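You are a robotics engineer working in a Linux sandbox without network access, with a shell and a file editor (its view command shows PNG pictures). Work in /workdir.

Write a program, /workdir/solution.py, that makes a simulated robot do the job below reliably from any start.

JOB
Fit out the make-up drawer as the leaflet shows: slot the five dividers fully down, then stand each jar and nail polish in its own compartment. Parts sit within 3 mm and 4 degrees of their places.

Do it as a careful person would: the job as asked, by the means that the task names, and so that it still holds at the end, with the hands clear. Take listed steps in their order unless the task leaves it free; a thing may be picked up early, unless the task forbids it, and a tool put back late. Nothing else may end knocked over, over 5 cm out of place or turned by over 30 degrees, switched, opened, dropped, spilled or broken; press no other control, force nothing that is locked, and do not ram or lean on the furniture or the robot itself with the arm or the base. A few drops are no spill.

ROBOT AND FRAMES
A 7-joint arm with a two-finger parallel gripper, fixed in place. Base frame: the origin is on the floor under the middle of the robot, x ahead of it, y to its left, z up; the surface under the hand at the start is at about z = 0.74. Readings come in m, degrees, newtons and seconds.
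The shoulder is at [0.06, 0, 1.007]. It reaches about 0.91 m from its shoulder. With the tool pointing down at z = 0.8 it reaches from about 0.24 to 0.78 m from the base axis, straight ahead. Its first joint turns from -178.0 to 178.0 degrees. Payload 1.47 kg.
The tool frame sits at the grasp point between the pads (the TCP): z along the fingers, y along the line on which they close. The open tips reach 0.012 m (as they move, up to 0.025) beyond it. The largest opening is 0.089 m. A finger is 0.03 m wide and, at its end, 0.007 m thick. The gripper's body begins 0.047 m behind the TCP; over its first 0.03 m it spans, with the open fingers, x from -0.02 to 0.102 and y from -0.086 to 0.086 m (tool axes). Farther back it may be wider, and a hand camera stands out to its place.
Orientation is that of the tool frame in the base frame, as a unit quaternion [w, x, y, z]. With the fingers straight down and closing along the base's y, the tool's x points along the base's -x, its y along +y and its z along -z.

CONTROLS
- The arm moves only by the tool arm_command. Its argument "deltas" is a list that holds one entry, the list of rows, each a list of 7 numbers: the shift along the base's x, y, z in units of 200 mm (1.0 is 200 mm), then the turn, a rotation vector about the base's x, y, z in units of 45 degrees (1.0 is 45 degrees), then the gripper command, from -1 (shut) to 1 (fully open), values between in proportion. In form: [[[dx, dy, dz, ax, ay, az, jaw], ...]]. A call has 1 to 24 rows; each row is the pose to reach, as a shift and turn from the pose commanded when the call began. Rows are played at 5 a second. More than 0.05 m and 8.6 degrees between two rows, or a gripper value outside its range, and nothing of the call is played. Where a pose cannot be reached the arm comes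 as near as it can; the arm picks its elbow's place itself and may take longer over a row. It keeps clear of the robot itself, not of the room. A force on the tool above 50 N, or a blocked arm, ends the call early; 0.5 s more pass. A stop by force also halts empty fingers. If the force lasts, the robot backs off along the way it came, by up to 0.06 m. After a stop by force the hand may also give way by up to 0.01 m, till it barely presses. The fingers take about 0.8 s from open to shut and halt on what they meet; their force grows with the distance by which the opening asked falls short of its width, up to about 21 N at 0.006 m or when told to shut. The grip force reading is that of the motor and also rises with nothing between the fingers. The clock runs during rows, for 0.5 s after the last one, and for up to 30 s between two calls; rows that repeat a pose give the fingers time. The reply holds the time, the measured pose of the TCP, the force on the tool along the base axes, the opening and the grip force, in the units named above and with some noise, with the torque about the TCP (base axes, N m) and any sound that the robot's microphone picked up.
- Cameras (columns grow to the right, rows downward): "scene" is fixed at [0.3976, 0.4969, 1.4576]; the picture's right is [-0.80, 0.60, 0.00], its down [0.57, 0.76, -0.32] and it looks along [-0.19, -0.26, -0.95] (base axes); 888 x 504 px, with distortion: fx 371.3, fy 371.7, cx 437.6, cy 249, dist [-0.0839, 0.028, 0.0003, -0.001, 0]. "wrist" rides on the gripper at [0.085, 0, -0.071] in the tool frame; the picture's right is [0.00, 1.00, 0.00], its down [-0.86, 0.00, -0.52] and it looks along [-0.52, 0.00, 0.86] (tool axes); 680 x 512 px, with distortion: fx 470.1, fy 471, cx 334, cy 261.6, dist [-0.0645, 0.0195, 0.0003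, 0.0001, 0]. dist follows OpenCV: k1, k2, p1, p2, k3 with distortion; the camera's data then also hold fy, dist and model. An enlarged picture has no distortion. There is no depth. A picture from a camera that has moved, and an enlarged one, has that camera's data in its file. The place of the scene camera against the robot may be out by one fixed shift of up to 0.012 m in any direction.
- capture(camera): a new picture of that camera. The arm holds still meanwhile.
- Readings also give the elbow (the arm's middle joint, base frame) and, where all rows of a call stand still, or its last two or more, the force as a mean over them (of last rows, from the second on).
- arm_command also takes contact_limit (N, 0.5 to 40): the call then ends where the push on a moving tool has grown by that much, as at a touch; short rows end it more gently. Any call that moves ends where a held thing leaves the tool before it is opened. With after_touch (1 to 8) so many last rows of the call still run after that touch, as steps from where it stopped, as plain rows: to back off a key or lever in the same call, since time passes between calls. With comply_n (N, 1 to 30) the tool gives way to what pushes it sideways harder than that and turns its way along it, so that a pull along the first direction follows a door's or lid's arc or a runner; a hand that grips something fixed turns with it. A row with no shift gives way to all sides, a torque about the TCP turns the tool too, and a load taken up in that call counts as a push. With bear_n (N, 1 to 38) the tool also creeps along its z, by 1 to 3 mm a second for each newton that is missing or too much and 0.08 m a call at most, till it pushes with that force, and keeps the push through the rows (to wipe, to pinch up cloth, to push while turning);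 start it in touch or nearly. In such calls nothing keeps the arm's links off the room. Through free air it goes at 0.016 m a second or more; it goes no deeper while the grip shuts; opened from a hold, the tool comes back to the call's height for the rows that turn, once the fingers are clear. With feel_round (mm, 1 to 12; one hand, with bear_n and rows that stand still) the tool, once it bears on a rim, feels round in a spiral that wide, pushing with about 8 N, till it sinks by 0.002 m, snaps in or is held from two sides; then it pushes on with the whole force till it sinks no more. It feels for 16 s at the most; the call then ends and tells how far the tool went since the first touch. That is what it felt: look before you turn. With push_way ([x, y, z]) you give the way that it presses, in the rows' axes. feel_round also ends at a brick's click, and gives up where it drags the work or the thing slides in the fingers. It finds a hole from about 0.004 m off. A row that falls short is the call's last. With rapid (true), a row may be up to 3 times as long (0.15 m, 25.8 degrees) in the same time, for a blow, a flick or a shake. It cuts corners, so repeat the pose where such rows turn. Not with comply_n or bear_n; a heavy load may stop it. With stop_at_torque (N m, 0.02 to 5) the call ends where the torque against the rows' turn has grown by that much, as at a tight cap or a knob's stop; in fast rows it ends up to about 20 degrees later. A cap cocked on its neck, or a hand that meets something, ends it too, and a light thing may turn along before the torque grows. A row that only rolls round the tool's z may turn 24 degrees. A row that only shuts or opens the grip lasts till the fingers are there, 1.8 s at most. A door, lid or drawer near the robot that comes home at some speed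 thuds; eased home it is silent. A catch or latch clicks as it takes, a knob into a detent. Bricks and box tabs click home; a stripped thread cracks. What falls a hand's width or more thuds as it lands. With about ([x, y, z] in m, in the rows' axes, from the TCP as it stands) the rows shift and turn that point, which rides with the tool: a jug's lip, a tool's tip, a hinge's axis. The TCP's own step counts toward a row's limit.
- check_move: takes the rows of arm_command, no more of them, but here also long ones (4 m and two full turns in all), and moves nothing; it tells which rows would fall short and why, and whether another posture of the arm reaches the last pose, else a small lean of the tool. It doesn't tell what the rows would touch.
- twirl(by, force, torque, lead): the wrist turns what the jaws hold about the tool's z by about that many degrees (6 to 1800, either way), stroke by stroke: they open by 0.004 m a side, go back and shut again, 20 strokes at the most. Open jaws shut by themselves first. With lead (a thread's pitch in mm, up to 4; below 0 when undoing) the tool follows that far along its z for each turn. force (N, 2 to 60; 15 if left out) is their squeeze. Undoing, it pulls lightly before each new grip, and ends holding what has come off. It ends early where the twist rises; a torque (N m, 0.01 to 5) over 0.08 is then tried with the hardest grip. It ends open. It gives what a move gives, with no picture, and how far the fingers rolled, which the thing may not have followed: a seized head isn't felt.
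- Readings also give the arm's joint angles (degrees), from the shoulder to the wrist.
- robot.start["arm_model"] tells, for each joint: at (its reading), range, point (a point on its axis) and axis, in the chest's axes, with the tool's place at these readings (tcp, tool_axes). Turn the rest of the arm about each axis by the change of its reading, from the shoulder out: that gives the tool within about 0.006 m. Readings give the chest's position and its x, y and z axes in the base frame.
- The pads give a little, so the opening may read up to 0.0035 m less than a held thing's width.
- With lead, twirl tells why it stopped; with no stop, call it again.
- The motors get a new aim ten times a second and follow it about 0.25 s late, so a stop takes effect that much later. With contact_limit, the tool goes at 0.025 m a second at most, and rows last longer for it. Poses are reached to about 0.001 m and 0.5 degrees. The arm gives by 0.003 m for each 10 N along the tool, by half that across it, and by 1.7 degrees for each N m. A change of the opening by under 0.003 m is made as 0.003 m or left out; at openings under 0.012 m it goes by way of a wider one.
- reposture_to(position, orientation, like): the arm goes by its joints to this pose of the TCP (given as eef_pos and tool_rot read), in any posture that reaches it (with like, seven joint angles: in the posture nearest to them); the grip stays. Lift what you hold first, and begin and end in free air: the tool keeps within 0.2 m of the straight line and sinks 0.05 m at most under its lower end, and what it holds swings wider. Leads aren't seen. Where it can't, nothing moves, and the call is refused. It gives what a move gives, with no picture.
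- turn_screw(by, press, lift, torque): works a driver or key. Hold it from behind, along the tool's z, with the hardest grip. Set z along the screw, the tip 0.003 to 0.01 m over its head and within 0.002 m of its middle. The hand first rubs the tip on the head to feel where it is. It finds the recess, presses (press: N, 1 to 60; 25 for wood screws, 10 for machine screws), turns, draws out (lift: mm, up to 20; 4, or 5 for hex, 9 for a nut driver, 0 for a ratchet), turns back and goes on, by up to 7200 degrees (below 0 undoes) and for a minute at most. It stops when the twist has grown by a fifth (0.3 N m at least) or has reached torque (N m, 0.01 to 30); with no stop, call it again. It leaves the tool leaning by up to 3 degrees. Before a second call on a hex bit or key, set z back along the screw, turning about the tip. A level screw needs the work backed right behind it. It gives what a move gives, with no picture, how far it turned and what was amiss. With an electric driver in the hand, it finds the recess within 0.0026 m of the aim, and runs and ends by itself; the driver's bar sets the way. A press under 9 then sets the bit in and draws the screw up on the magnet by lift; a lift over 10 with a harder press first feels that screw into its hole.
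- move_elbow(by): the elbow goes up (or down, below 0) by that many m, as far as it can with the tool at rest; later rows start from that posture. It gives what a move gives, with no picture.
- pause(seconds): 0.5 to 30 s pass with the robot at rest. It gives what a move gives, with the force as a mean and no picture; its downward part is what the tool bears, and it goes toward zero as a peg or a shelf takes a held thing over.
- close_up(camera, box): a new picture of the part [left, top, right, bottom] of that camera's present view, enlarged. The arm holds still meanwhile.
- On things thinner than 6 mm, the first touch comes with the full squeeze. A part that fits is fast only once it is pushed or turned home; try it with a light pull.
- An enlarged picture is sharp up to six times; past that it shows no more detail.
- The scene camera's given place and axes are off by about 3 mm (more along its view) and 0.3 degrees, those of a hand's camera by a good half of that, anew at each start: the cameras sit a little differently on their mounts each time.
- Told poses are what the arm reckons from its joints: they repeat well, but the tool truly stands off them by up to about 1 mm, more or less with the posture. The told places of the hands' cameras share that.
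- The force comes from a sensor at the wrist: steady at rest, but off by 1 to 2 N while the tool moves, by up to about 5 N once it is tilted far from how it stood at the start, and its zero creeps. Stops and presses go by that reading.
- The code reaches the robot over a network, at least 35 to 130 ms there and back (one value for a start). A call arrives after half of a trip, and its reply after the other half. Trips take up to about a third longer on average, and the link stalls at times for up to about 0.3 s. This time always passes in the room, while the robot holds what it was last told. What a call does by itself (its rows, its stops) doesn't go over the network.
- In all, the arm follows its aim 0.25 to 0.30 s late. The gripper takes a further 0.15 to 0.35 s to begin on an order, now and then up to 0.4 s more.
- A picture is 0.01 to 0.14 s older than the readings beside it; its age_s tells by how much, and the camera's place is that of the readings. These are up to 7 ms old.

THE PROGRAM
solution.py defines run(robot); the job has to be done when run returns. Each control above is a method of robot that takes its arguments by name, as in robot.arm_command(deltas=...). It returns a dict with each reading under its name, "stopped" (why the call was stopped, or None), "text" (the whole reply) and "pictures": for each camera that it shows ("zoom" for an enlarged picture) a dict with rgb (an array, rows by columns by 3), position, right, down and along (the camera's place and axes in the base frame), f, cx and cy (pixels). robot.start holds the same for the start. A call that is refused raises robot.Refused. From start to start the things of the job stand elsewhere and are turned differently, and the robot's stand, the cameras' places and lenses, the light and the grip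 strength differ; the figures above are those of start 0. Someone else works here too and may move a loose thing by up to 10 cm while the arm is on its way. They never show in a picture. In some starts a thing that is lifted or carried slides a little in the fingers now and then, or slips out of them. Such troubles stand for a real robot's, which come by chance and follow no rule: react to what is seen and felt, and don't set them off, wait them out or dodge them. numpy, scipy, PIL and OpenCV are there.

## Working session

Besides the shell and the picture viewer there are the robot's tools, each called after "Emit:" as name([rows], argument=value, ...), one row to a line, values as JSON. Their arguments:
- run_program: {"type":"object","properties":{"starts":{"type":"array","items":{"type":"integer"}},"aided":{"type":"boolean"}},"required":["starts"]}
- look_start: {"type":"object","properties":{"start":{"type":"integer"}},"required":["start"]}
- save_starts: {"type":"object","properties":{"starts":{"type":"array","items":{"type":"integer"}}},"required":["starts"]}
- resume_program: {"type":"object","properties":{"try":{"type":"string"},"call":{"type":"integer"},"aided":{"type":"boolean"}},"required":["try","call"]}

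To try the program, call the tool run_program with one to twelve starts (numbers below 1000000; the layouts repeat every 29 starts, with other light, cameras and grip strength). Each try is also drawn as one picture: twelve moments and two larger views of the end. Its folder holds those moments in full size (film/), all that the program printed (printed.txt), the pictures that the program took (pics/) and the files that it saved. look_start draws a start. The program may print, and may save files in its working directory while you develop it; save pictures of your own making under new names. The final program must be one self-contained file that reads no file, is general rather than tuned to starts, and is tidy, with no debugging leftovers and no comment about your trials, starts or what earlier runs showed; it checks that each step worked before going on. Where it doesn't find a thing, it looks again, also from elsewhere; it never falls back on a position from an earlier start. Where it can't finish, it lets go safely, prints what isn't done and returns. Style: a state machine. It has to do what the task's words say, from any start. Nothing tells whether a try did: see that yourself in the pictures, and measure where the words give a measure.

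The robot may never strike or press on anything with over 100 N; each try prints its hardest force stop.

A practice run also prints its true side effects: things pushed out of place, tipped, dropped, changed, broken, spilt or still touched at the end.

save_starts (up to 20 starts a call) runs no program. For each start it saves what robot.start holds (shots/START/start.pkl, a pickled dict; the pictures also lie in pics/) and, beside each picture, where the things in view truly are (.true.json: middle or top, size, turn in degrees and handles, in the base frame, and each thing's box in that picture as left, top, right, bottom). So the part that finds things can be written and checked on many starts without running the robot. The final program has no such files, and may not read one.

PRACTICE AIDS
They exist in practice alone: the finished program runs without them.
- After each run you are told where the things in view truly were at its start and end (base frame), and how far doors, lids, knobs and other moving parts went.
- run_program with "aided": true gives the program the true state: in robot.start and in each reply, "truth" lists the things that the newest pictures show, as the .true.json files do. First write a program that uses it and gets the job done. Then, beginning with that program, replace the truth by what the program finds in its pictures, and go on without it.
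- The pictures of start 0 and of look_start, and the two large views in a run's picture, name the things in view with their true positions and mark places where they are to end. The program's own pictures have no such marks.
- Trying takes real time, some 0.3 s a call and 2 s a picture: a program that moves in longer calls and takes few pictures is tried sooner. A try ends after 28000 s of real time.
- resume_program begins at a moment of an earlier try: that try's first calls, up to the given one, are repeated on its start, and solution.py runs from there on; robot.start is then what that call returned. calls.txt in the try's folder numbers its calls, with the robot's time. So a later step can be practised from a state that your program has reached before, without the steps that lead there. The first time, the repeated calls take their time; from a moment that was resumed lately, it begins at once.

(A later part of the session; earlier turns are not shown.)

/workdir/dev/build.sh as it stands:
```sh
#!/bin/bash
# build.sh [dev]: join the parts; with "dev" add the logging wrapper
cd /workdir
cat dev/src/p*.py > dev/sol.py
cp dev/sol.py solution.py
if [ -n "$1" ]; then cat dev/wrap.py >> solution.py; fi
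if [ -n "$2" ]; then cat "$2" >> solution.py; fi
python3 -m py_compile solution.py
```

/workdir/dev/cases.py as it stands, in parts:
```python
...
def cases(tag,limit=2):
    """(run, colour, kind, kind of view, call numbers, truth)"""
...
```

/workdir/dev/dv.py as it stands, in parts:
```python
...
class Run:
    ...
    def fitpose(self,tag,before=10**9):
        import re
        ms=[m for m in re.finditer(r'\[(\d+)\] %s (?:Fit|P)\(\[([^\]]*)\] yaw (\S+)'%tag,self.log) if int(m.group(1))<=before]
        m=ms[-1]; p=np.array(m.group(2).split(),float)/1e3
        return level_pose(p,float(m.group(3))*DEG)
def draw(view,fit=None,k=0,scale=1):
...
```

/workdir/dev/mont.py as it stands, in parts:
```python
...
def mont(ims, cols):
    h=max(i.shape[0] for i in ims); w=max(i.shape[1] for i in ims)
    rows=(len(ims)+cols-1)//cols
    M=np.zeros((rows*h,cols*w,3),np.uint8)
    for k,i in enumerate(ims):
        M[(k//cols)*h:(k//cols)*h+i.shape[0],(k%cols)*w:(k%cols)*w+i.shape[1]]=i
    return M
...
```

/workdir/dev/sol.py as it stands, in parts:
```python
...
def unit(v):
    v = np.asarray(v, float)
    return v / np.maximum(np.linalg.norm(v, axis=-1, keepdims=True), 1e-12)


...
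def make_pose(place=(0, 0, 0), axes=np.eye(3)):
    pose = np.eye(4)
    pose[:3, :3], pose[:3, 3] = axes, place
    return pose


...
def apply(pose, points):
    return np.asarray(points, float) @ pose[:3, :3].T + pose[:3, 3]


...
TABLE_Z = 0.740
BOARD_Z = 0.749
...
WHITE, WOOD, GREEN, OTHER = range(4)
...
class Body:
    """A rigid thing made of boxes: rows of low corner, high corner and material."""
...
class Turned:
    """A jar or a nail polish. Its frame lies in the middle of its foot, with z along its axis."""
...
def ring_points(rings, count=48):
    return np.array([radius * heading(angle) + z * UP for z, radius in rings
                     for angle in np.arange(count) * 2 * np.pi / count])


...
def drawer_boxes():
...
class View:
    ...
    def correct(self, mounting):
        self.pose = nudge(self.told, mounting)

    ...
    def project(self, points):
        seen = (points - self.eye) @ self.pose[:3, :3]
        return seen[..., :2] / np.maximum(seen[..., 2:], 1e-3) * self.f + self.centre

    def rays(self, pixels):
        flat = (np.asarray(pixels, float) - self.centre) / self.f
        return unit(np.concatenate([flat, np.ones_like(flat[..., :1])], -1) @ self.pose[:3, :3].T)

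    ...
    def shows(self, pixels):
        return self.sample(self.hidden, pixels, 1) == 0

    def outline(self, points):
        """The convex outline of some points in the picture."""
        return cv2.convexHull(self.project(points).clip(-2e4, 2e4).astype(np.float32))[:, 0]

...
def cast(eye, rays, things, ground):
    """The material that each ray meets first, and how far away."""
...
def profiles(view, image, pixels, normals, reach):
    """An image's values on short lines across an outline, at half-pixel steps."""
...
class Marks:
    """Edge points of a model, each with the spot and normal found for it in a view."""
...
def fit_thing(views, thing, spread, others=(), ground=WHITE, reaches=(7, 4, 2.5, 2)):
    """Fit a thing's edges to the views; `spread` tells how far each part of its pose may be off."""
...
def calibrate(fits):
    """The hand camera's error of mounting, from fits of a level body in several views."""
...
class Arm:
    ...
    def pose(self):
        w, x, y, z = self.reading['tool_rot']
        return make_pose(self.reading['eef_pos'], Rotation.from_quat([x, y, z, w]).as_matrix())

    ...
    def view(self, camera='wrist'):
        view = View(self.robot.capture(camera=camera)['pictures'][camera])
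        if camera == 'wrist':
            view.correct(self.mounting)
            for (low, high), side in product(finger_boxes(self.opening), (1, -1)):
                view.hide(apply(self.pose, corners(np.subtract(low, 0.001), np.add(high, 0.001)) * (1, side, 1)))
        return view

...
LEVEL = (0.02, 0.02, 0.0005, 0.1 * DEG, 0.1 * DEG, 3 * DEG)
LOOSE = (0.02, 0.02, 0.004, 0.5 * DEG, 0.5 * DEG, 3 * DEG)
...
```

```bash
cd /workdir; ls dev; cat dev/wrap.py; cat dev/x3.py; cat dev/dv.py; cat dev/cases.py; cat dev/ev.py; cat dev/lg.sh
```

```text
a1.py
a2.py
a3.py
a4.py
a5.py
a6.py
a7.py
a8.py
build.sh
cases.py
data.py
dv.py
ev.py
kin0.py
lg.sh
lib0.py
m0.png
m1.png
m2.png
m3.png
m4.png
meas.py
mont.py
rect.py
sol.py
src
src_old
src_old2
t1.py
t2.py
t3.py
t4.py
t5.py
vis0.py
wrap.py
x1.py
x2.py
x3.py
xb.sh


# ======== development wrapper (not part of the final program)
import pickle as _pk
_LOG = []
_LAST = {}


def _fmt(x):
    if isinstance(x, Fit) and x.pose is None:
        return 'Fit(None)'
    if isinstance(x, Fit):
        return 'Fit(%s yaw %.2f tilt %.2f sup %.2f n %d sig %s)' % ((x.pose[:3, 3] * 1e3).round(1), yaw_of(x.pose) / DEG, tilt_of(x.pose) / DEG, x.support, x.count, np.r_[x.sigma[:3] * 1e3, x.sigma[3:] / DEG].round(2))
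    if isinstance(x, dict) and 'eef_pos' in x:
        return 'R(%s F%s T%s w%.1f ff%s %s)' % ((np.array(x['eef_pos']) * 1e3).round(1), x['force'], x['torque'], x['gripper_width'] * 1e3, x['finger_force'], x['stopped'] or '')
    if isinstance(x, np.ndarray) and x.shape == (4, 4):
        return 'P(%s yaw %.2f tilt %.1f)' % ((x[:3, 3] * 1e3).round(1), yaw_of(x) / DEG, tilt_of(x) / DEG)
    if isinstance(x, np.ndarray) and x.shape == (6,):
        return str(np.r_[x[:3] * 1e3, x[3:] / DEG].round(2))
    if isinstance(x, np.ndarray):
        return str(x.round(4))
    if isinstance(x, float):
        return '%.4g' % x
    return str(x)


def note(*what):
    _LOG.append('[%d] ' % _LAST.get('n', 0) + ' '.join(_fmt(w) for w in what))


class _Proxy:
    def __init__(self, robot):
        self._r, self.start, self.Refused, self.calls = robot, robot.start, robot.Refused, []

    def __getattr__(self, name):
        def call(**kw):
            _LAST['n'] = len(self.calls) + 1
            try:
                r = getattr(self._r, name)(**kw)
            except self.Refused as e:
                self.calls.append((name, kw, 'refused: %s' % e))
                note('REFUSED', name, e)
                raise
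            keep = dict(r)
            keep['pictures'] = {c: {k: v for k, v in p.items() if k != 'rgb'} for c, p in r['pictures'].items()}
            self.calls.append((name, kw, keep))
            if r.get('stopped') and 'contact_limit' not in kw:
                note('STOP', name, r['stopped'])
            for line in r['text'].split('\n'):
                if any(w in line for w in ('sound', 'heard', 'thud', 'click', 'out of reach')):
                    note('TEXT', line)
            return r
        return call


_run = run


def run(robot):
    import traceback, time
    proxy = _Proxy(robot)
    for name, f in list(vars(Job).items()):
        if callable(f) and f.__code__.co_argcount == 1 and not name.startswith('_') and name not in ('run', 'fitted_drawer', 'obstacles', 'holding', 'scene', 'surroundings', 'choose', 'report', 'aim_over_place'):
            def wrapped(self, f=f, name=name):
                note('==', name, getattr(self.part, 'name', ''))
                try:
                    return f(self)
                except Trouble as e:
                    note('TROUBLE', name, e)
                    raise
            wrapped.__name__ = name
            setattr(Job, name, wrapped)
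    t0 = time.process_time()
    try:
        _run(proxy)
    except Exception:
        note(traceback.format_exc())
        print('CRASH', traceback.format_exc()[-400:])
    note('cpu', time.process_time() - t0)
    open('log.txt', 'w').write('\n'.join(_LOG) + '\n')
    _pk.dump((robot.start, proxy.calls), open('calls.pkl', 'wb'))


# data collection: several views of each placed item
def _check(self):
    part = self.part
    view = self.look(self.in_drawer(*part.place[:2, 3] * 0.6, 0.04), 0.24, self.back, 31 * DEG)
    self.track_drawer(view)
    self.misplacement(part, view)
    note('CHECKVIEW', part.name)
    part.done = True
    part.model.pose = self.drawer.pose @ part.place
    return self.choose


def _inspect(self):
    for dist, side, lean in ((0.3, 0, 31), (0.3, 90, 31), (0.3, 0, 10), (0.3, 90, 10), (0.3, -90, 10)):
        view = self.look(self.in_drawer(0, 0, 0.04), dist, self.back + side * DEG, lean * DEG)
        self.track_drawer(view)
        note('ALLVIEW')
    self.inspected = True
    return self.choose


Job.check_item, Job.inspect = _check, _inspect
import sys,pickle,glob,json,os; sys.path.insert(0,'/workdir/dev')
from sol import *
from mont import mont
class Run:
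    def __init__(self,d):
        self.d=d; self.start,self.calls=pickle.load(open(d+'/calls.pkl','rb')); self.log=open(d+'/log.txt').read()
        caps=[i for i,(n,k,r) in enumerate(self.calls) if isinstance(r,dict) and r['pictures']]
        files=sorted(f for f in glob.glob(d+'/pics/*.png') if not os.path.basename(f).startswith('000'))
        files.sort(key=lambda f:int(os.path.basename(f).split('_')[0]))
        self.files=dict(zip([c+1 for c in caps],files[len(files)-len(caps):]))
        import re
        m=re.search(r'mounting \[(.*)\]',self.log)
        self.mounting=np.array(m.group(1).split(),float)*[1e-3,1e-3,1e-3,DEG,DEG,DEG] if m else np.zeros(6)
    def reading(self,n):
        k=n-1
        while not(isinstance(self.calls[k][2],dict) and 'eef_pos' in self.calls[k][2]): k-=1
        return self.calls[k][2]
    def tool(self,n):
        r=self.reading(n); w,x,y,z=r['tool_rot']; return make_pose(r['eef_pos'],Rotation.from_quat([x,y,z,w]).as_matrix())
    def truth(self,n): return self.calls[n-1][2].get('truth',[])
    def view(self,n):
        cam,p=list(self.calls[n-1][2]['pictures'].items())[0]
        v=View({**p,'rgb':cv2.imread(self.files[n])[:,:,::-1].copy()})
        if cam=='wrist':
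            v.correct(self.mounting)
            for (low,high),side in product(finger_boxes(self.reading(n)['gripper_width']),(1,-1)):
                v.hide(apply(self.tool(n),corners(np.subtract(low,0.001),np.add(high,0.001))*(1,side,1)))
        return v
    def fitpose(self,tag,before=10**9):
        import re
        ms=[m for m in re.finditer(r'\[(\d+)\] %s (?:Fit|P)\(\[([^\]]*)\] yaw (\S+)'%tag,self.log) if int(m.group(1))<=before]
        m=ms[-1]; p=np.array(m.group(2).split(),float)/1e3
        return level_pose(p,float(m.group(3))*DEG)
def draw(view,fit=None,k=0,scale=1):
    im=view.rgb[:,:,::-1].astype(np.uint8).copy()
    im[view.hidden>0]//=2
    im=cv2.resize(im,None,fx=scale,fy=scale)
    for f in (fit if isinstance(fit,list) else [fit]):
      if f is not None:
        for m in f.marks:
            if m.view is view:
                for p,e in zip(m.pixels,m.misses(f.pose)):
                    cv2.circle(im,tuple(((p+.5)*scale-.5).round().astype(int)),1,(0,255,0) if abs(e)<1 else (0,0,255),-1)
    return im
import re
def scene_of(r,before=10**9,dividers=True):
    D=r.fitpose('drawer',before); D[2,3]=BOARD_Z; B=r.fitpose('board'); B[2,3]=BOARD_Z
    dr=Body(np.vstack([drawer_boxes()]+[placed_boxes(divider_boxes(k),p) for k in('long','short') for p in slot_poses(k) if dividers]),D)
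    L=[]
    for m in re.finditer(r'leaflet P\(\[([^\]]*)\] yaw (\S+) tilt \S+ (\S+)',r.log):
        if float(m.group(3))>0.62: L.append(Body(np.array([(-CARD_HALF, 0, -0.1, CARD_HALF, CARD_HEIGHT, 0, OTHER)]),level_pose(np.array(m.group(1).split(),float)/1e3,float(m.group(2))*DEG)@CARD))
    return dr,Body(board_boxes(),B),L
def truths(r,upto=10**9):
    T={}
    for n,(name,kw,x) in enumerate(r.calls,1):
        if n<=upto and isinstance(x,dict) and x.get('pictures'):
            for t in x.get('truth',[]): T[t['name']]=t
    return T
import sys; sys.path.insert(0,'/workdir/dev')
from dv import *
def cases(tag,limit=2):
    """(run, colour, kind, kind of view, call numbers, truth)"""
    out=[]
    for d in sorted(glob.glob('runs/%s_*'%tag)):
        r=Run(d); cur=None; state=None; seen={}; ns=sorted(r.files)
        for line in r.log.split('\n'):
            m=re.match(r'\[(\d+)\] == (\w+) ?(\w*) ?(jar|nail polish)?',line)
            if m: state=m.group(2); cur=(m.group(3),m.group(4))
            m=re.match(r'\[(\d+)\] (locate|hover|placed) ',line)
            if m and cur[1] and state in('find_item','pick_item','check_item','_check'):
                n=int(m.group(1)); calls=[k for k in ns if k<=n][-2 if m.group(2)=='locate' else -1:]
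                t=[t for k in calls for t in r.truth(k) if t['name']==' '.join(cur)]
                if t:
                    key=(cur,m.group(2),tuple(np.round(t[0]['centre'],2))); seen[key]=seen.get(key,0)+1
                    if seen[key]<=limit: out.append((r,*cur,m.group(2),calls,t[0]))
    return out
def crop(v,c,half=0.05,size=240,f=None):
    p=v.project(np.array(c)); s=size/(2*half*v.f/np.linalg.norm(np.array(c)-v.eye))
    im=draw(v,f,scale=s); im=cv2.copyMakeBorder(im,size,size,size,size,0); q=(p*s).astype(int)+size
    q=np.clip(q,size//2,np.array(im.shape[1::-1])-size//2)
    return im[q[1]-size//2:q[1]+size//2,q[0]-size//2:q[0]+size//2].copy()
if __name__=='__main__':
    ims=[]
    for r,c,k,w,calls,t in cases('015',1):
        if k!='jar' and w in('locate','hover') and (t['tilt']>10 or r.d.endswith('139')):
            for n in calls:
                im=crop(r.view(n),t['centre']); cv2.putText(im,'%s %s %d'%(r.d[-3:],w,n),(3,14),0,.5,(0,255,255)); ims.append(im)
    print(len(ims)); cv2.imwrite('dev/m0.png',mont(ims[:28],7))
import sys; sys.path.insert(0,'/workdir/dev')
from dv import *
from collections import Counter
for d in sorted(glob.glob('runs/%s_*'%sys.argv[1])):
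    r=Run(d); T=truths(r); s=d[5:]+' '
    if 'make-up drawer' in T:
        t=T['make-up drawer']; D=r.fitpose('drawer'); yaw=yaw_of(D)
        c=np.array(t['centre'])+0.0125*heading(yaw+np.pi/2); D=level_pose((c[0],c[1],BOARD_Z),yaw)
        for c,k in ITEMS:
            t=T.get(c+' '+k)
            if t:
                p=apply(invert(D),t['centre']); e=min((p[:2]-q for q in np.array(COMPARTMENTS)),key=np.linalg.norm)
                s+='%s(%.1f,%.1f) '%(c[0:2],*e*1e3) if np.linalg.norm(e)<.02 else c[:2]+'-- '
    s+=' snags '+','.join(m.group(2) for m in re.finditer(r'seated (\S+) (\d+)',r.log))+' stops '+','.join('%.1f'%float(m.group(1)) for m in re.finditer(r'seated (\S+) (\d+)',r.log))
    s+=' picks %d cpu %s'%(r.log.count('gripped'),re.search(r'cpu (\S+)',r.log).group(1))
    print(s)
    for k,v in Counter(re.findall(r'TROUBLE (.*)',r.log)+re.findall(r'\] (REFUSED.*|TEXT.*|pressed.*|LOST)',r.log)).items(): print('      ',v,k[:150])
#!/bin/bash
# lg.sh dir [pattern to start from] [lines]
grep -vE "^\[[0-9]+\] h " runs/$1/log.txt | sed -E 's/ sig \[[^]]*\]//; s/ +/ /g; s/stopped in row ([0-9]+): the force.*/STOP \1/' | awk -v p="${2:-.}" '$0~p{f=1} f' | head -${3:-60} | cut -c1-${4:-190}
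```

View /workdir/start0/pics/000_scene.png

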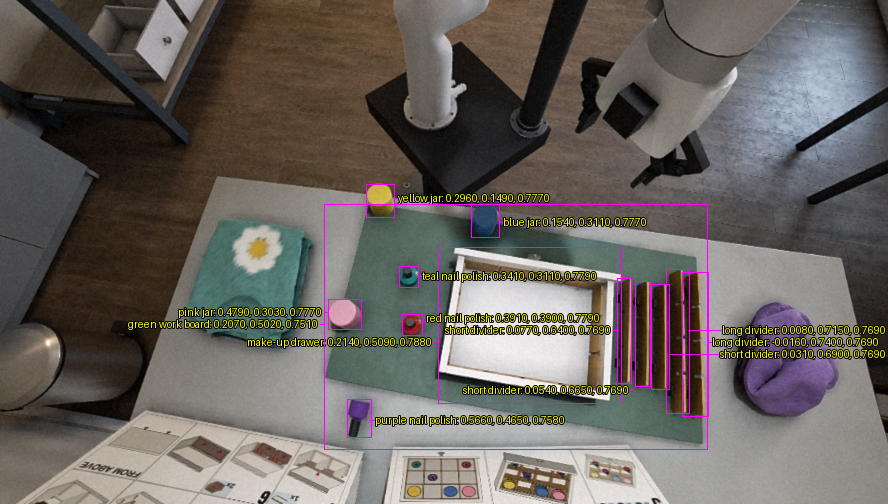

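```bash
cd /workdir; ls runs; ls runs/015_start116 | head -20; python3 dev/ev.py 015; cat start0/pics/000_scene.true.json 2>/dev/null | head -80; ls shots/0 shots/0/pics; cat dev/a8.py; cat dev/a7.py
```

```text
002_start1
004_start1
005_start16
006_start2
007_start2
008_start3
010_start16
011_start16
012_start0
012_start12
012_start16
012_start18
012_start20
012_start23
012_start28
012_start3
012_start5
012_start7
012_start8
012_start9
013_start0
013_start7
013_start9
014_start0
014_start7
014_start9
015_start116
015_start119
015_start125
015_start128
015_start134
015_start139
015_start144
015_start150
calls.pkl
calls.txt
film
film.png
log.txt
pics
printed.txt
solution.py
015_start116 pi(-1.8,0.8) ye(-0.9,0.6) bl(-0.3,-1.3) te(-0.4,1.0) pu-- re--  snags 1,2,1,1,2 stops 0.3,4.7,0.5,-0.1,-1.2 picks 9 cpu 52.13
       26 pick_item the blue jar has moved
       4 pick_item the purple nail polish has moved
       1 pressed [ 0.0167 -0.4833 -0.2833]
015_start119 pi(-0.8,1.0) ye(1.5,0.4) bl(0.6,-0.4) te(0.1,0.1) pu-- re--  snags 1,1,0,1,1 stops 3.1,3.9,0.6,0.5,3.3 picks 12 cpu 59.16
       1 set_item stopped in row 2: the held thing left the tool; the commanded pose is now the measured one
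       1 find_item the pink jar has moved
       1 find_item the purple nail polish is not where it was
       1 search_item the purple nail polish is not found
       26 pick_item the purple nail polish has moved
       1 pressed [-0.2833  0.0167 -0.2833]
       1 pressed [-0.0833 -0.0833  0.0167]
       1 pressed [0.1167 0.1167 0.1167]
015_start125 pi-- ye-- bl-- te-- pu-- re--  snags 2,1,2,1,0 stops -0.2,0.3,-0.3,0.2,0.2 picks 13 cpu 21.4
       6 pick_item the arm fell short
       1 pick_item stopped in row 5: the arm was blocked (arm near the robot's body); the commanded pose is now the measured one
       1 TEXT out of reach, approached as far as the arm can: row 4 (row 4: the arm would meet the robot's body; short by 0.006 m and 5.0 degrees)
       5 TEXT out of reach, approached as far as the arm can: row 1 (row 1: the arm would meet the robot's body; short by 0.006 m and 6.0 degrees)
       2 TEXT out of reach, approached as far as the arm can: row 4 (row 4: the arm would meet the robot's body; short by 0.005 m and 5.0 degrees)
       3 TEXT out of reach, approached as far as the arm can: row 5 (row 5: the arm would meet the robot's body; short by 0.005 m and 5.0 degrees)
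       1 TEXT out of reach, approached as far as the arm can: row 5 (row 5: the arm would meet the robot's body; short by 0.008 m and 7.0 degrees)
       1 TEXT out of reach, approached as far as the arm can: row 1 (row 1: the arm would meet the robot's body; short by 0.007 m and 6.0 degrees)
015_start128 pi(1.7,-1.0) ye(0.4,-1.1) bl(2.4,-0.8) te(0.8,0.1) pu(2.7,0.7) re(0.6,0.1)  snags 2,1,1,0,2 stops 0.0,-0.5,0.1,0.1,-0.8 picks 16 cpu 33.35
       1 pick_item the purple nail polish has moved
       1 find_item the purple nail polish has moved
015_start134 pi(0.4,1.0) ye(-1.6,0.5) bl(0.5,2.0) te(1.2,0.9) pu-- re--  snags 3,0,0,0,1 stops 0.0,0.2,0.2,0.6,-0.6 picks 9 cpu 72.51
       30 plan_move there is no way to take it
015_start139 pi(-2.4,0.5) ye(-1.5,0.9) bl(-1.6,-0.3) te(0.4,1.4) pu(1.2,0.9) re--  snags 0,0,0,1,2 stops 0.6,-0.5,0.1,0.0,-0.3 picks 10 cpu 61.77
       1 find_divider stopped in row 4: the arm was blocked (arm near the robot's body); the commanded pose is now the measured one
       8 pick_item the purple nail polish has moved
       21 pick_item the red nail polish has moved
015_start144 pi(0.5,0.6) ye(0.0,-0.5) bl(-0.1,-0.3) te(-0.3,0.6) pu(-0.2,-0.5) re(-0.5,-0.4)  snags 2,0,1,1,0 stops -0.6,-1.1,-0.4,-0.2,-0.5 picks 12 cpu 29.04
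015_start150 pi(0.7,-1.2) ye(0.2,-0.2) bl(0.1,1.0) te(-1.7,-1.2) pu(1.0,-1.2) re--  snags 5,0,0,0,0 stops 3.0,-0.1,0.2,17.0,0.3 picks 12 cpu 74.89
       1 pick_item stopped in row 4: the held thing left the tool; the commanded pose is now the measured one
       18 plan_move there is no way to take it
       11 find_item the red nail polish is not where it was
       1 pressed [0.0167 0.3167 0.0167]
       1 pressed [0.1167 0.1167 0.1167]
shots/0:
pics
start.pkl

shots/0/pics:
000_scene.json
000_scene.png
000_scene.true.json
000_wrist.json
000_wrist.png
000_wrist.true.json
from cases import *
for d in sorted(glob.glob('runs/%s_*'%sys.argv[1])):
    r=Run(d); cur=None; T=truths(r); Dl=r.fitpose('drawer'); yaw=yaw_of(Dl); R=turn(UP*yaw)
    dc=np.array(T['make-up drawer']['centre'])+0.0125*heading(yaw+np.pi/2); out=[]; final=False
    vec=lambda s:np.array(s.split(),float)/1e3
    for line in r.log.split('\n'):
        m=re.match(r'\[(\d+)\] == (\w+) ?(\w*) ?(jar|nail polish)?',line)
        if m: state=m.group(2); cur=m.group(3)+' '+str(m.group(4))
        m=re.match(r'\[(\d+)\] move (\w+) P\(\S* *.*?yaw (\S+).*?yaw (\S+)',line)
        if m: final=m.group(2)=='True'; ya,yb=float(m.group(3))*DEG,float(m.group(4))*DEG
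        m=re.match(r'\[(\d+)\] refined P\(\[([^\]]*)\]',line)
        if m and final:
            t=truths(r,int(m.group(1)))[cur]; e=(vec(m.group(2))-t['centre']); e_pick=(e@turn(UP*ya))[:2]
        m=re.match(r'\[(\d+)\] drawer Fit\(\[([^\]]*)\]',line)
        if m: e_dr=((vec(m.group(2))-dc)@R)[:2]; 
        if m and state in('set_item','aim_over_place'): e_d=e_dr
        m=re.match(r'\[(\d+)\] set P\(\[([^\]]*)\].*?\) \[([^\]]*)\]',line)
        if m and final:
            e=(np.array(T[cur]['centre'])-vec(m.group(2)))
            out.append('   %s pick(x,y tool) %s drawer %s arm %s true-set (tool) %s (drawer) %s'%(cur[:4],(e_pick*1e3).round(1),(e_d*1e3).round(1),(vec(m.group(3))@R*1e3)[:2].round(1),((e@turn(UP*yb))[:2]*1e3).round(1),((e@R)[:2]*1e3).round(1)))
    print(d[-3:],'mount',(r.mounting*[1e3,1e3,1e3,57,57,57]).round(2),'last drawer',(e_dr*1e3).round(1)); print('\n'.join(out))
from cases import *
ims=[]
for r,c,k,w,calls,t in cases('015',1):
    if k!='jar' and w in('locate','hover') and t['tilt']>10 and (r.d[-3:],calls[-1]) in (('116',736),('116',743),('139',626),('139',633)):
        print(t)
        ax=heading((t['yaw']+90)*DEG); ax*=np.sign(ax@np.array(t['centre'])); pose=make_pose(np.array(t['centre'])-ax*.0305,axes_from(UP,ax))
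        for n in calls:
            v=r.view(n); S=520; p=v.project(np.array(t['centre'])); s=S/(2*.042*v.f/np.linalg.norm(np.array(t['centre'])-v.eye))
            M=np.array([[s,0,S/2-s*p[0]],[0,s,S/2-s*p[1]]]); im=cv2.warpAffine(v.rgb[:,:,::-1].copy(),M,(S,S),flags=cv2.INTER_CUBIC); im=(255*(im.clip(0,255)/255)**.7).astype(np.uint8)
            for rings in SHAPES[k]:
                o=v.outline(apply(pose,ring_points(rings)))@M[:,:2].T+M[:,2]; cv2.polylines(im,[o.round().astype(np.int32)],True,(0,255,255),1)
            ims.append(im)
cv2.imwrite('/workdir/dev/m0.png',mont(ims,3))
```

```bash
cd /workdir; dev/build.sh; cat dev/mont.py; cat > dev/b1.py <<'EOF'
from cases import *
import pickle
C=cases('015',1)
ims=[]
for r,c,k,w,calls,t in C:
    if k!='jar' and w in('locate',) and r.d[-3:] in ('116','139','144','128'):
        n=calls[0]
        v=r.view(n); S=300; p=v.project(np.array(t['centre'])); s=S/(2*.04*v.f/np.linalg.norm(np.array(t['centre'])-v.eye))
        M=np.array([[s,0,S/2-s*p[0]],[0,s,S/2-s*p[1]]]); im=cv2.warpAffine(v.rgb[:,:,::-1].copy(),M,(S,S),flags=cv2.INTER_CUBIC); im=(255*(im.clip(0,255)/255)**.7).astype(np.uint8)
        cv2.putText(im,'%s %d'%(r.d[-3:],n),(3,14),0,.5,(0,255,255)); ims.append(im)
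print(len(ims)); print(t)
cv2.imwrite('/workdir/dev/m0.png',mont(ims[:15],5))
EOF
python3 dev/b1.py
```

```text
import sys, pickle, numpy as np, cv2
def mont(ims, cols):
    h=max(i.shape[0] for i in ims); w=max(i.shape[1] for i in ims)
    rows=(len(ims)+cols-1)//cols
    M=np.zeros((rows*h,cols*w,3),np.uint8)
    for k,i in enumerate(ims):
        M[(k//cols)*h:(k//cols)*h+i.shape[0],(k%cols)*w:(k%cols)*w+i.shape[1]]=i
    return M
if __name__=='__main__':
  for g in range(5):
    ims=[]
    for s in range(g*6,min(29,g*6+6)):
        d=pickle.load(open(f'shots/{s}/start.pkl','rb'))
        im=d['pictures']['scene']['rgb'][:,:,::-1].copy()
        cv2.putText(im,str(s),(5,30),0,1,(0,0,255),2)
        ims.append(im)
    cv2.imwrite(f'dev/m{g}.png',mont(ims,2))
12
{'name': 'red nail polish', 'centre': [0.416, 0.543, 0.767], 'size': [0.036, 0.036, 0.061], 'yaw': 46.0, 'tilt': 90, 'foot_top_z': [0.748, 0.786]}
```

View /workdir/dev/m0.png

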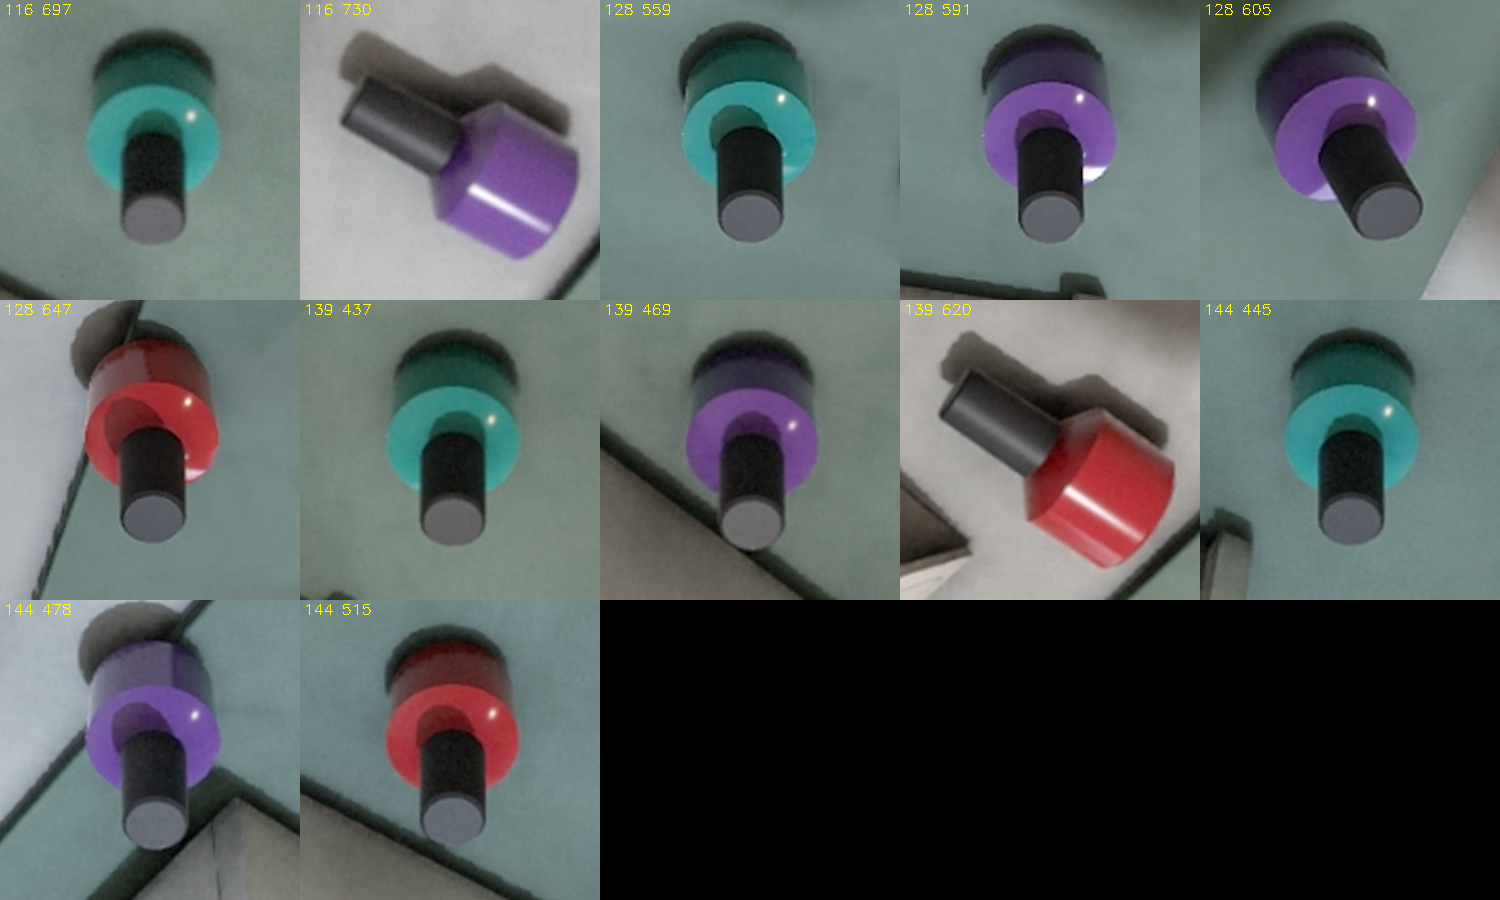

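```bash
cd /workdir; cat > dev/b2.py <<'EOF'
from cases import *
import sol
def rgb_edges(view,pixels,normals,reach):
    colours,steps=profiles(view,np.sqrt(view.rgb),pixels,normals,reach)
    change=colours[:,4:]-colours[:,:-4]+colours[:,3:-1]-colours[:,1:-3]
    rise=np.linalg.norm(change,axis=2)
    rows,peak=np.arange(len(rise)),rise.argmax(1)
    inner=np.clip(peak,1,rise.shape[1]-2)
    a,b,c=rise[rows,inner-1],rise[rows,inner],rise[rows,inner+1]
    place=steps[2:-2][inner]+np.clip(0.25*(a-c)/np.minimum(a-2*b+c,-1e-6),-.5,.5)
    return place,np.where(peak==inner,b,0)
def ring_marks(view,item,others,ring,reach,cap=None):
    points=ring_points((ring,)); pixels=view.project(apply(item.pose,points))
    normals=unit(np.roll(pixels,-1,0)-np.roll(pixels,1,0))[:,::-1]*(-1,1)
    keep=view.shows(pixels+normals*3)&view.shows(pixels-normals*3)
    for o in(-2,2):
        keep&=cast(view.eye,view.rays(pixels+normals*o),others,WHITE)[1]>np.linalg.norm(apply(item.pose,points)-view.eye,axis=1)-0.008
    if cap:
        cover=view.outline(apply(item.pose,ring_points(cap))); keep&=[cv2.pointPolygonTest(cover,tuple(p),True)<-3 for p in pixels.tolist()]
    if not keep.any(): return Marks(view,points[keep],pixels[keep],normals[keep],np.ones(0),0)
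    points,pixels,normals=points[keep],pixels[keep],normals[keep]
    place,rise=rgb_edges(view,pixels,normals,reach); g=rise>1.0
    return Marks(view,points[g],(pixels+normals*place[:,None])[g],normals[g],np.ones(g.sum()),len(g))
if __name__=='__main__':
  ims=[]
  for r,c,k,w,calls,t in cases('015',1):
    if t['tilt']<2 and w in('locate','hover'):
        for n in calls:
            v=r.view(n); foot=np.array(t['centre']); foot[2]=BOARD_Z if foot[2]>.774 else TABLE_Z
            it=Turned(c,k,make_pose(foot))
            if r.d[-3:] in('144','139') and c in('pink','blue','teal') and n==calls[-1]:
                S=330; p=v.project(np.array(t['centre'])); s=S/(2*.045*v.f/np.linalg.norm(np.array(t['centre'])-v.eye))
                M=np.array([[s,0,S/2-s*p[0]],[0,s,S/2-s*p[1]]]); im=cv2.warpAffine(v.rgb[:,:,::-1].copy(),M,(S,S),flags=cv2.INTER_CUBIC); im=(255*(im.clip(0,255)/255)**.7).astype(np.uint8)
                for ring in ([(0.056,.0235)] if k=='jar' else [(0.025,.018),(0.061,.0075)]):
                    for q in v.project(apply(it.pose,ring_points((ring,),24)))@M[:,:2].T+M[:,2]: cv2.circle(im,tuple(q.round().astype(int)),1,(0,255,255),-1)
                ims.append(im)
  cv2.imwrite('/workdir/dev/m0.png',mont(ims[:12],4))
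EOF
python3 dev/b2.py
```

```text
(no output)
```

View /workdir/dev/m0.png

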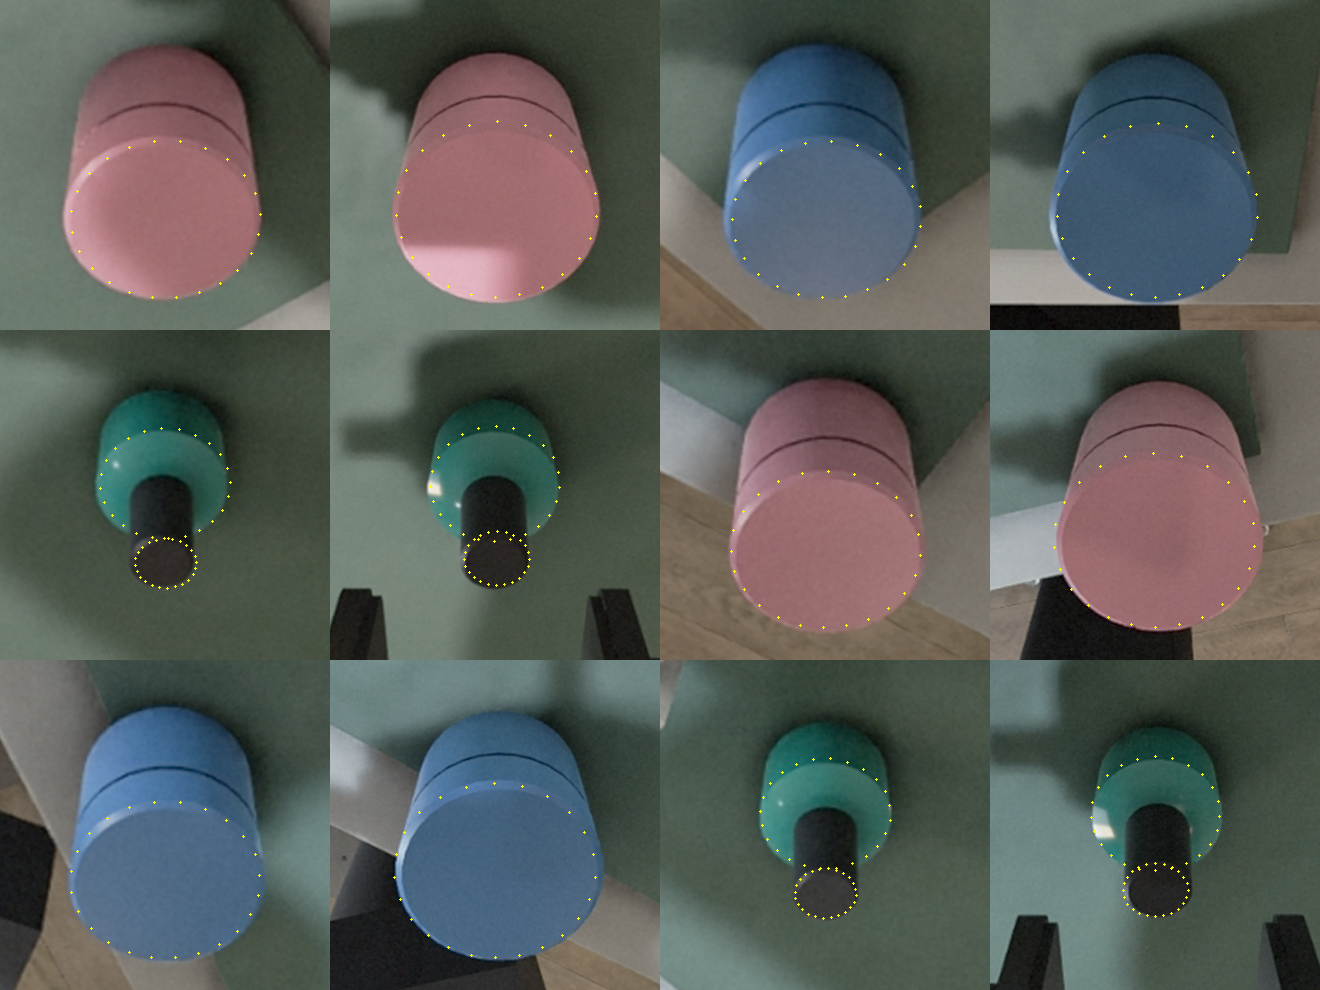

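```bash
cd /workdir; cat > dev/b3.py <<'EOF'
from cases import *
ims=[]
for d in sorted(glob.glob('runs/015_*')):
    r=Run(d); m=re.search(r'\[(\d+)\] mounting',r.log); ns=[n for n in sorted(r.files) if n<=int(m.group(1))][-4:]
    D=r.fitpose('drawer',int(m.group(1))); fits=[]
    for n in ns:
        v=r.view(n); v.correct(np.zeros(6)); f=fit_thing([v],Body(drawer_boxes(),D),LOOSE,[],GREEN); fits.append(f)
    mt=calibrate(fits)
    print(d[-3:],(mt*[1e3,1e3,1e3,57,57,57]).round(2),[ (f.count,round((f.pose[2,3]-BOARD_Z)*1e3,1)) for f in fits])
    if d[-3:] in('139','116'):
        for f in fits:
            v=f.marks[0].view; ff=fit_thing([v],Body(drawer_boxes(),D),LEVEL,[],GREEN); ims.append(draw(v,ff)[::1,::1])
cv2.imwrite('/workdir/dev/m0.png',cv2.resize(mont(ims,4),None,fx=.68,fy=.68,interpolation=cv2.INTER_AREA))
EOF
python3 dev/b3.py; python3 dev/a8.py 015 | grep mount
```

```text
116 [ 0.58  0.77 -0.28  0.1   0.03 -0.02] [(201, np.float64(0.0)), (113, np.float64(-0.4)), (109, np.float64(-0.2)), (209, np.float64(-0.6))]
119 [ 0.26  0.49  2.   -0.06  0.05 -0.08] [(199, np.float64(2.3)), (119, np.float64(1.4)), (110, np.float64(1.6)), (224, np.float64(1.6))]
125 [ 0.73  2.13 -0.89  0.16  0.07 -0.05] [(196, np.float64(-0.9)), (113, np.float64(-1.6)), (109, np.float64(-1.2)), (205, np.float64(-1.2))]
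128 [-2.33 -0.96 -6.15 -0.06  0.15 -0.  ] [(188, np.float64(-6.4)), (113, np.float64(-5.2)), (109, np.float64(-5.6)), (228, np.float64(-5.5))]
134 [-0.08 -0.33 -0.12  0.07  0.   -0.02] [(204, np.float64(0.6)), (116, np.float64(0.0)), (109, np.float64(0.0)), (215, np.float64(-0.0))]
139 [-0.53  1.05 -3.7  -0.04  0.05 -0.04] [(190, np.float64(-3.8)), (118, np.float64(-4.4)), (115, np.float64(-3.5)), (219, np.float64(-3.9))]
144 [-0.16 -0.12 -1.82  0.17 -0.12  0.09] [(202, np.float64(-1.9)), (112, np.float64(-1.3)), (113, np.float64(-1.2)), (223, np.float64(-1.4))]
150 [-1.31  1.32  2.13  0.04  0.27 -0.11] [(203, np.float64(1.8)), (114, np.float64(2.3)), (121, np.float64(1.4)), (227, np.float64(1.4))]
116 mount [ 0.59  0.78 -0.28  0.1   0.03 -0.02] last drawer [-0.8 -0.9]
119 mount [ 0.28  0.47  1.99 -0.06  0.05 -0.07] last drawer [ 0.6 -0.1]
125 mount [ 0.76  2.13 -0.88  0.16  0.06 -0.05] last drawer [-2.2 -1.5]
128 mount [-2.34 -1.02 -6.17 -0.07  0.15 -0.01] last drawer [0.6 0.3]
134 mount [-0.08 -0.33 -0.12  0.07  0.   -0.02] last drawer [0.1 1.2]
139 mount [-0.53  1.02 -3.71 -0.05  0.05 -0.04] last drawer [-0.5 -1.2]
144 mount [-0.17 -0.11 -1.81  0.17 -0.12  0.09] last drawer [ 0.3 -0.5]
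150 mount [-1.32  1.28  2.12  0.04  0.27 -0.1 ] last drawer [0.3 0. ]
```

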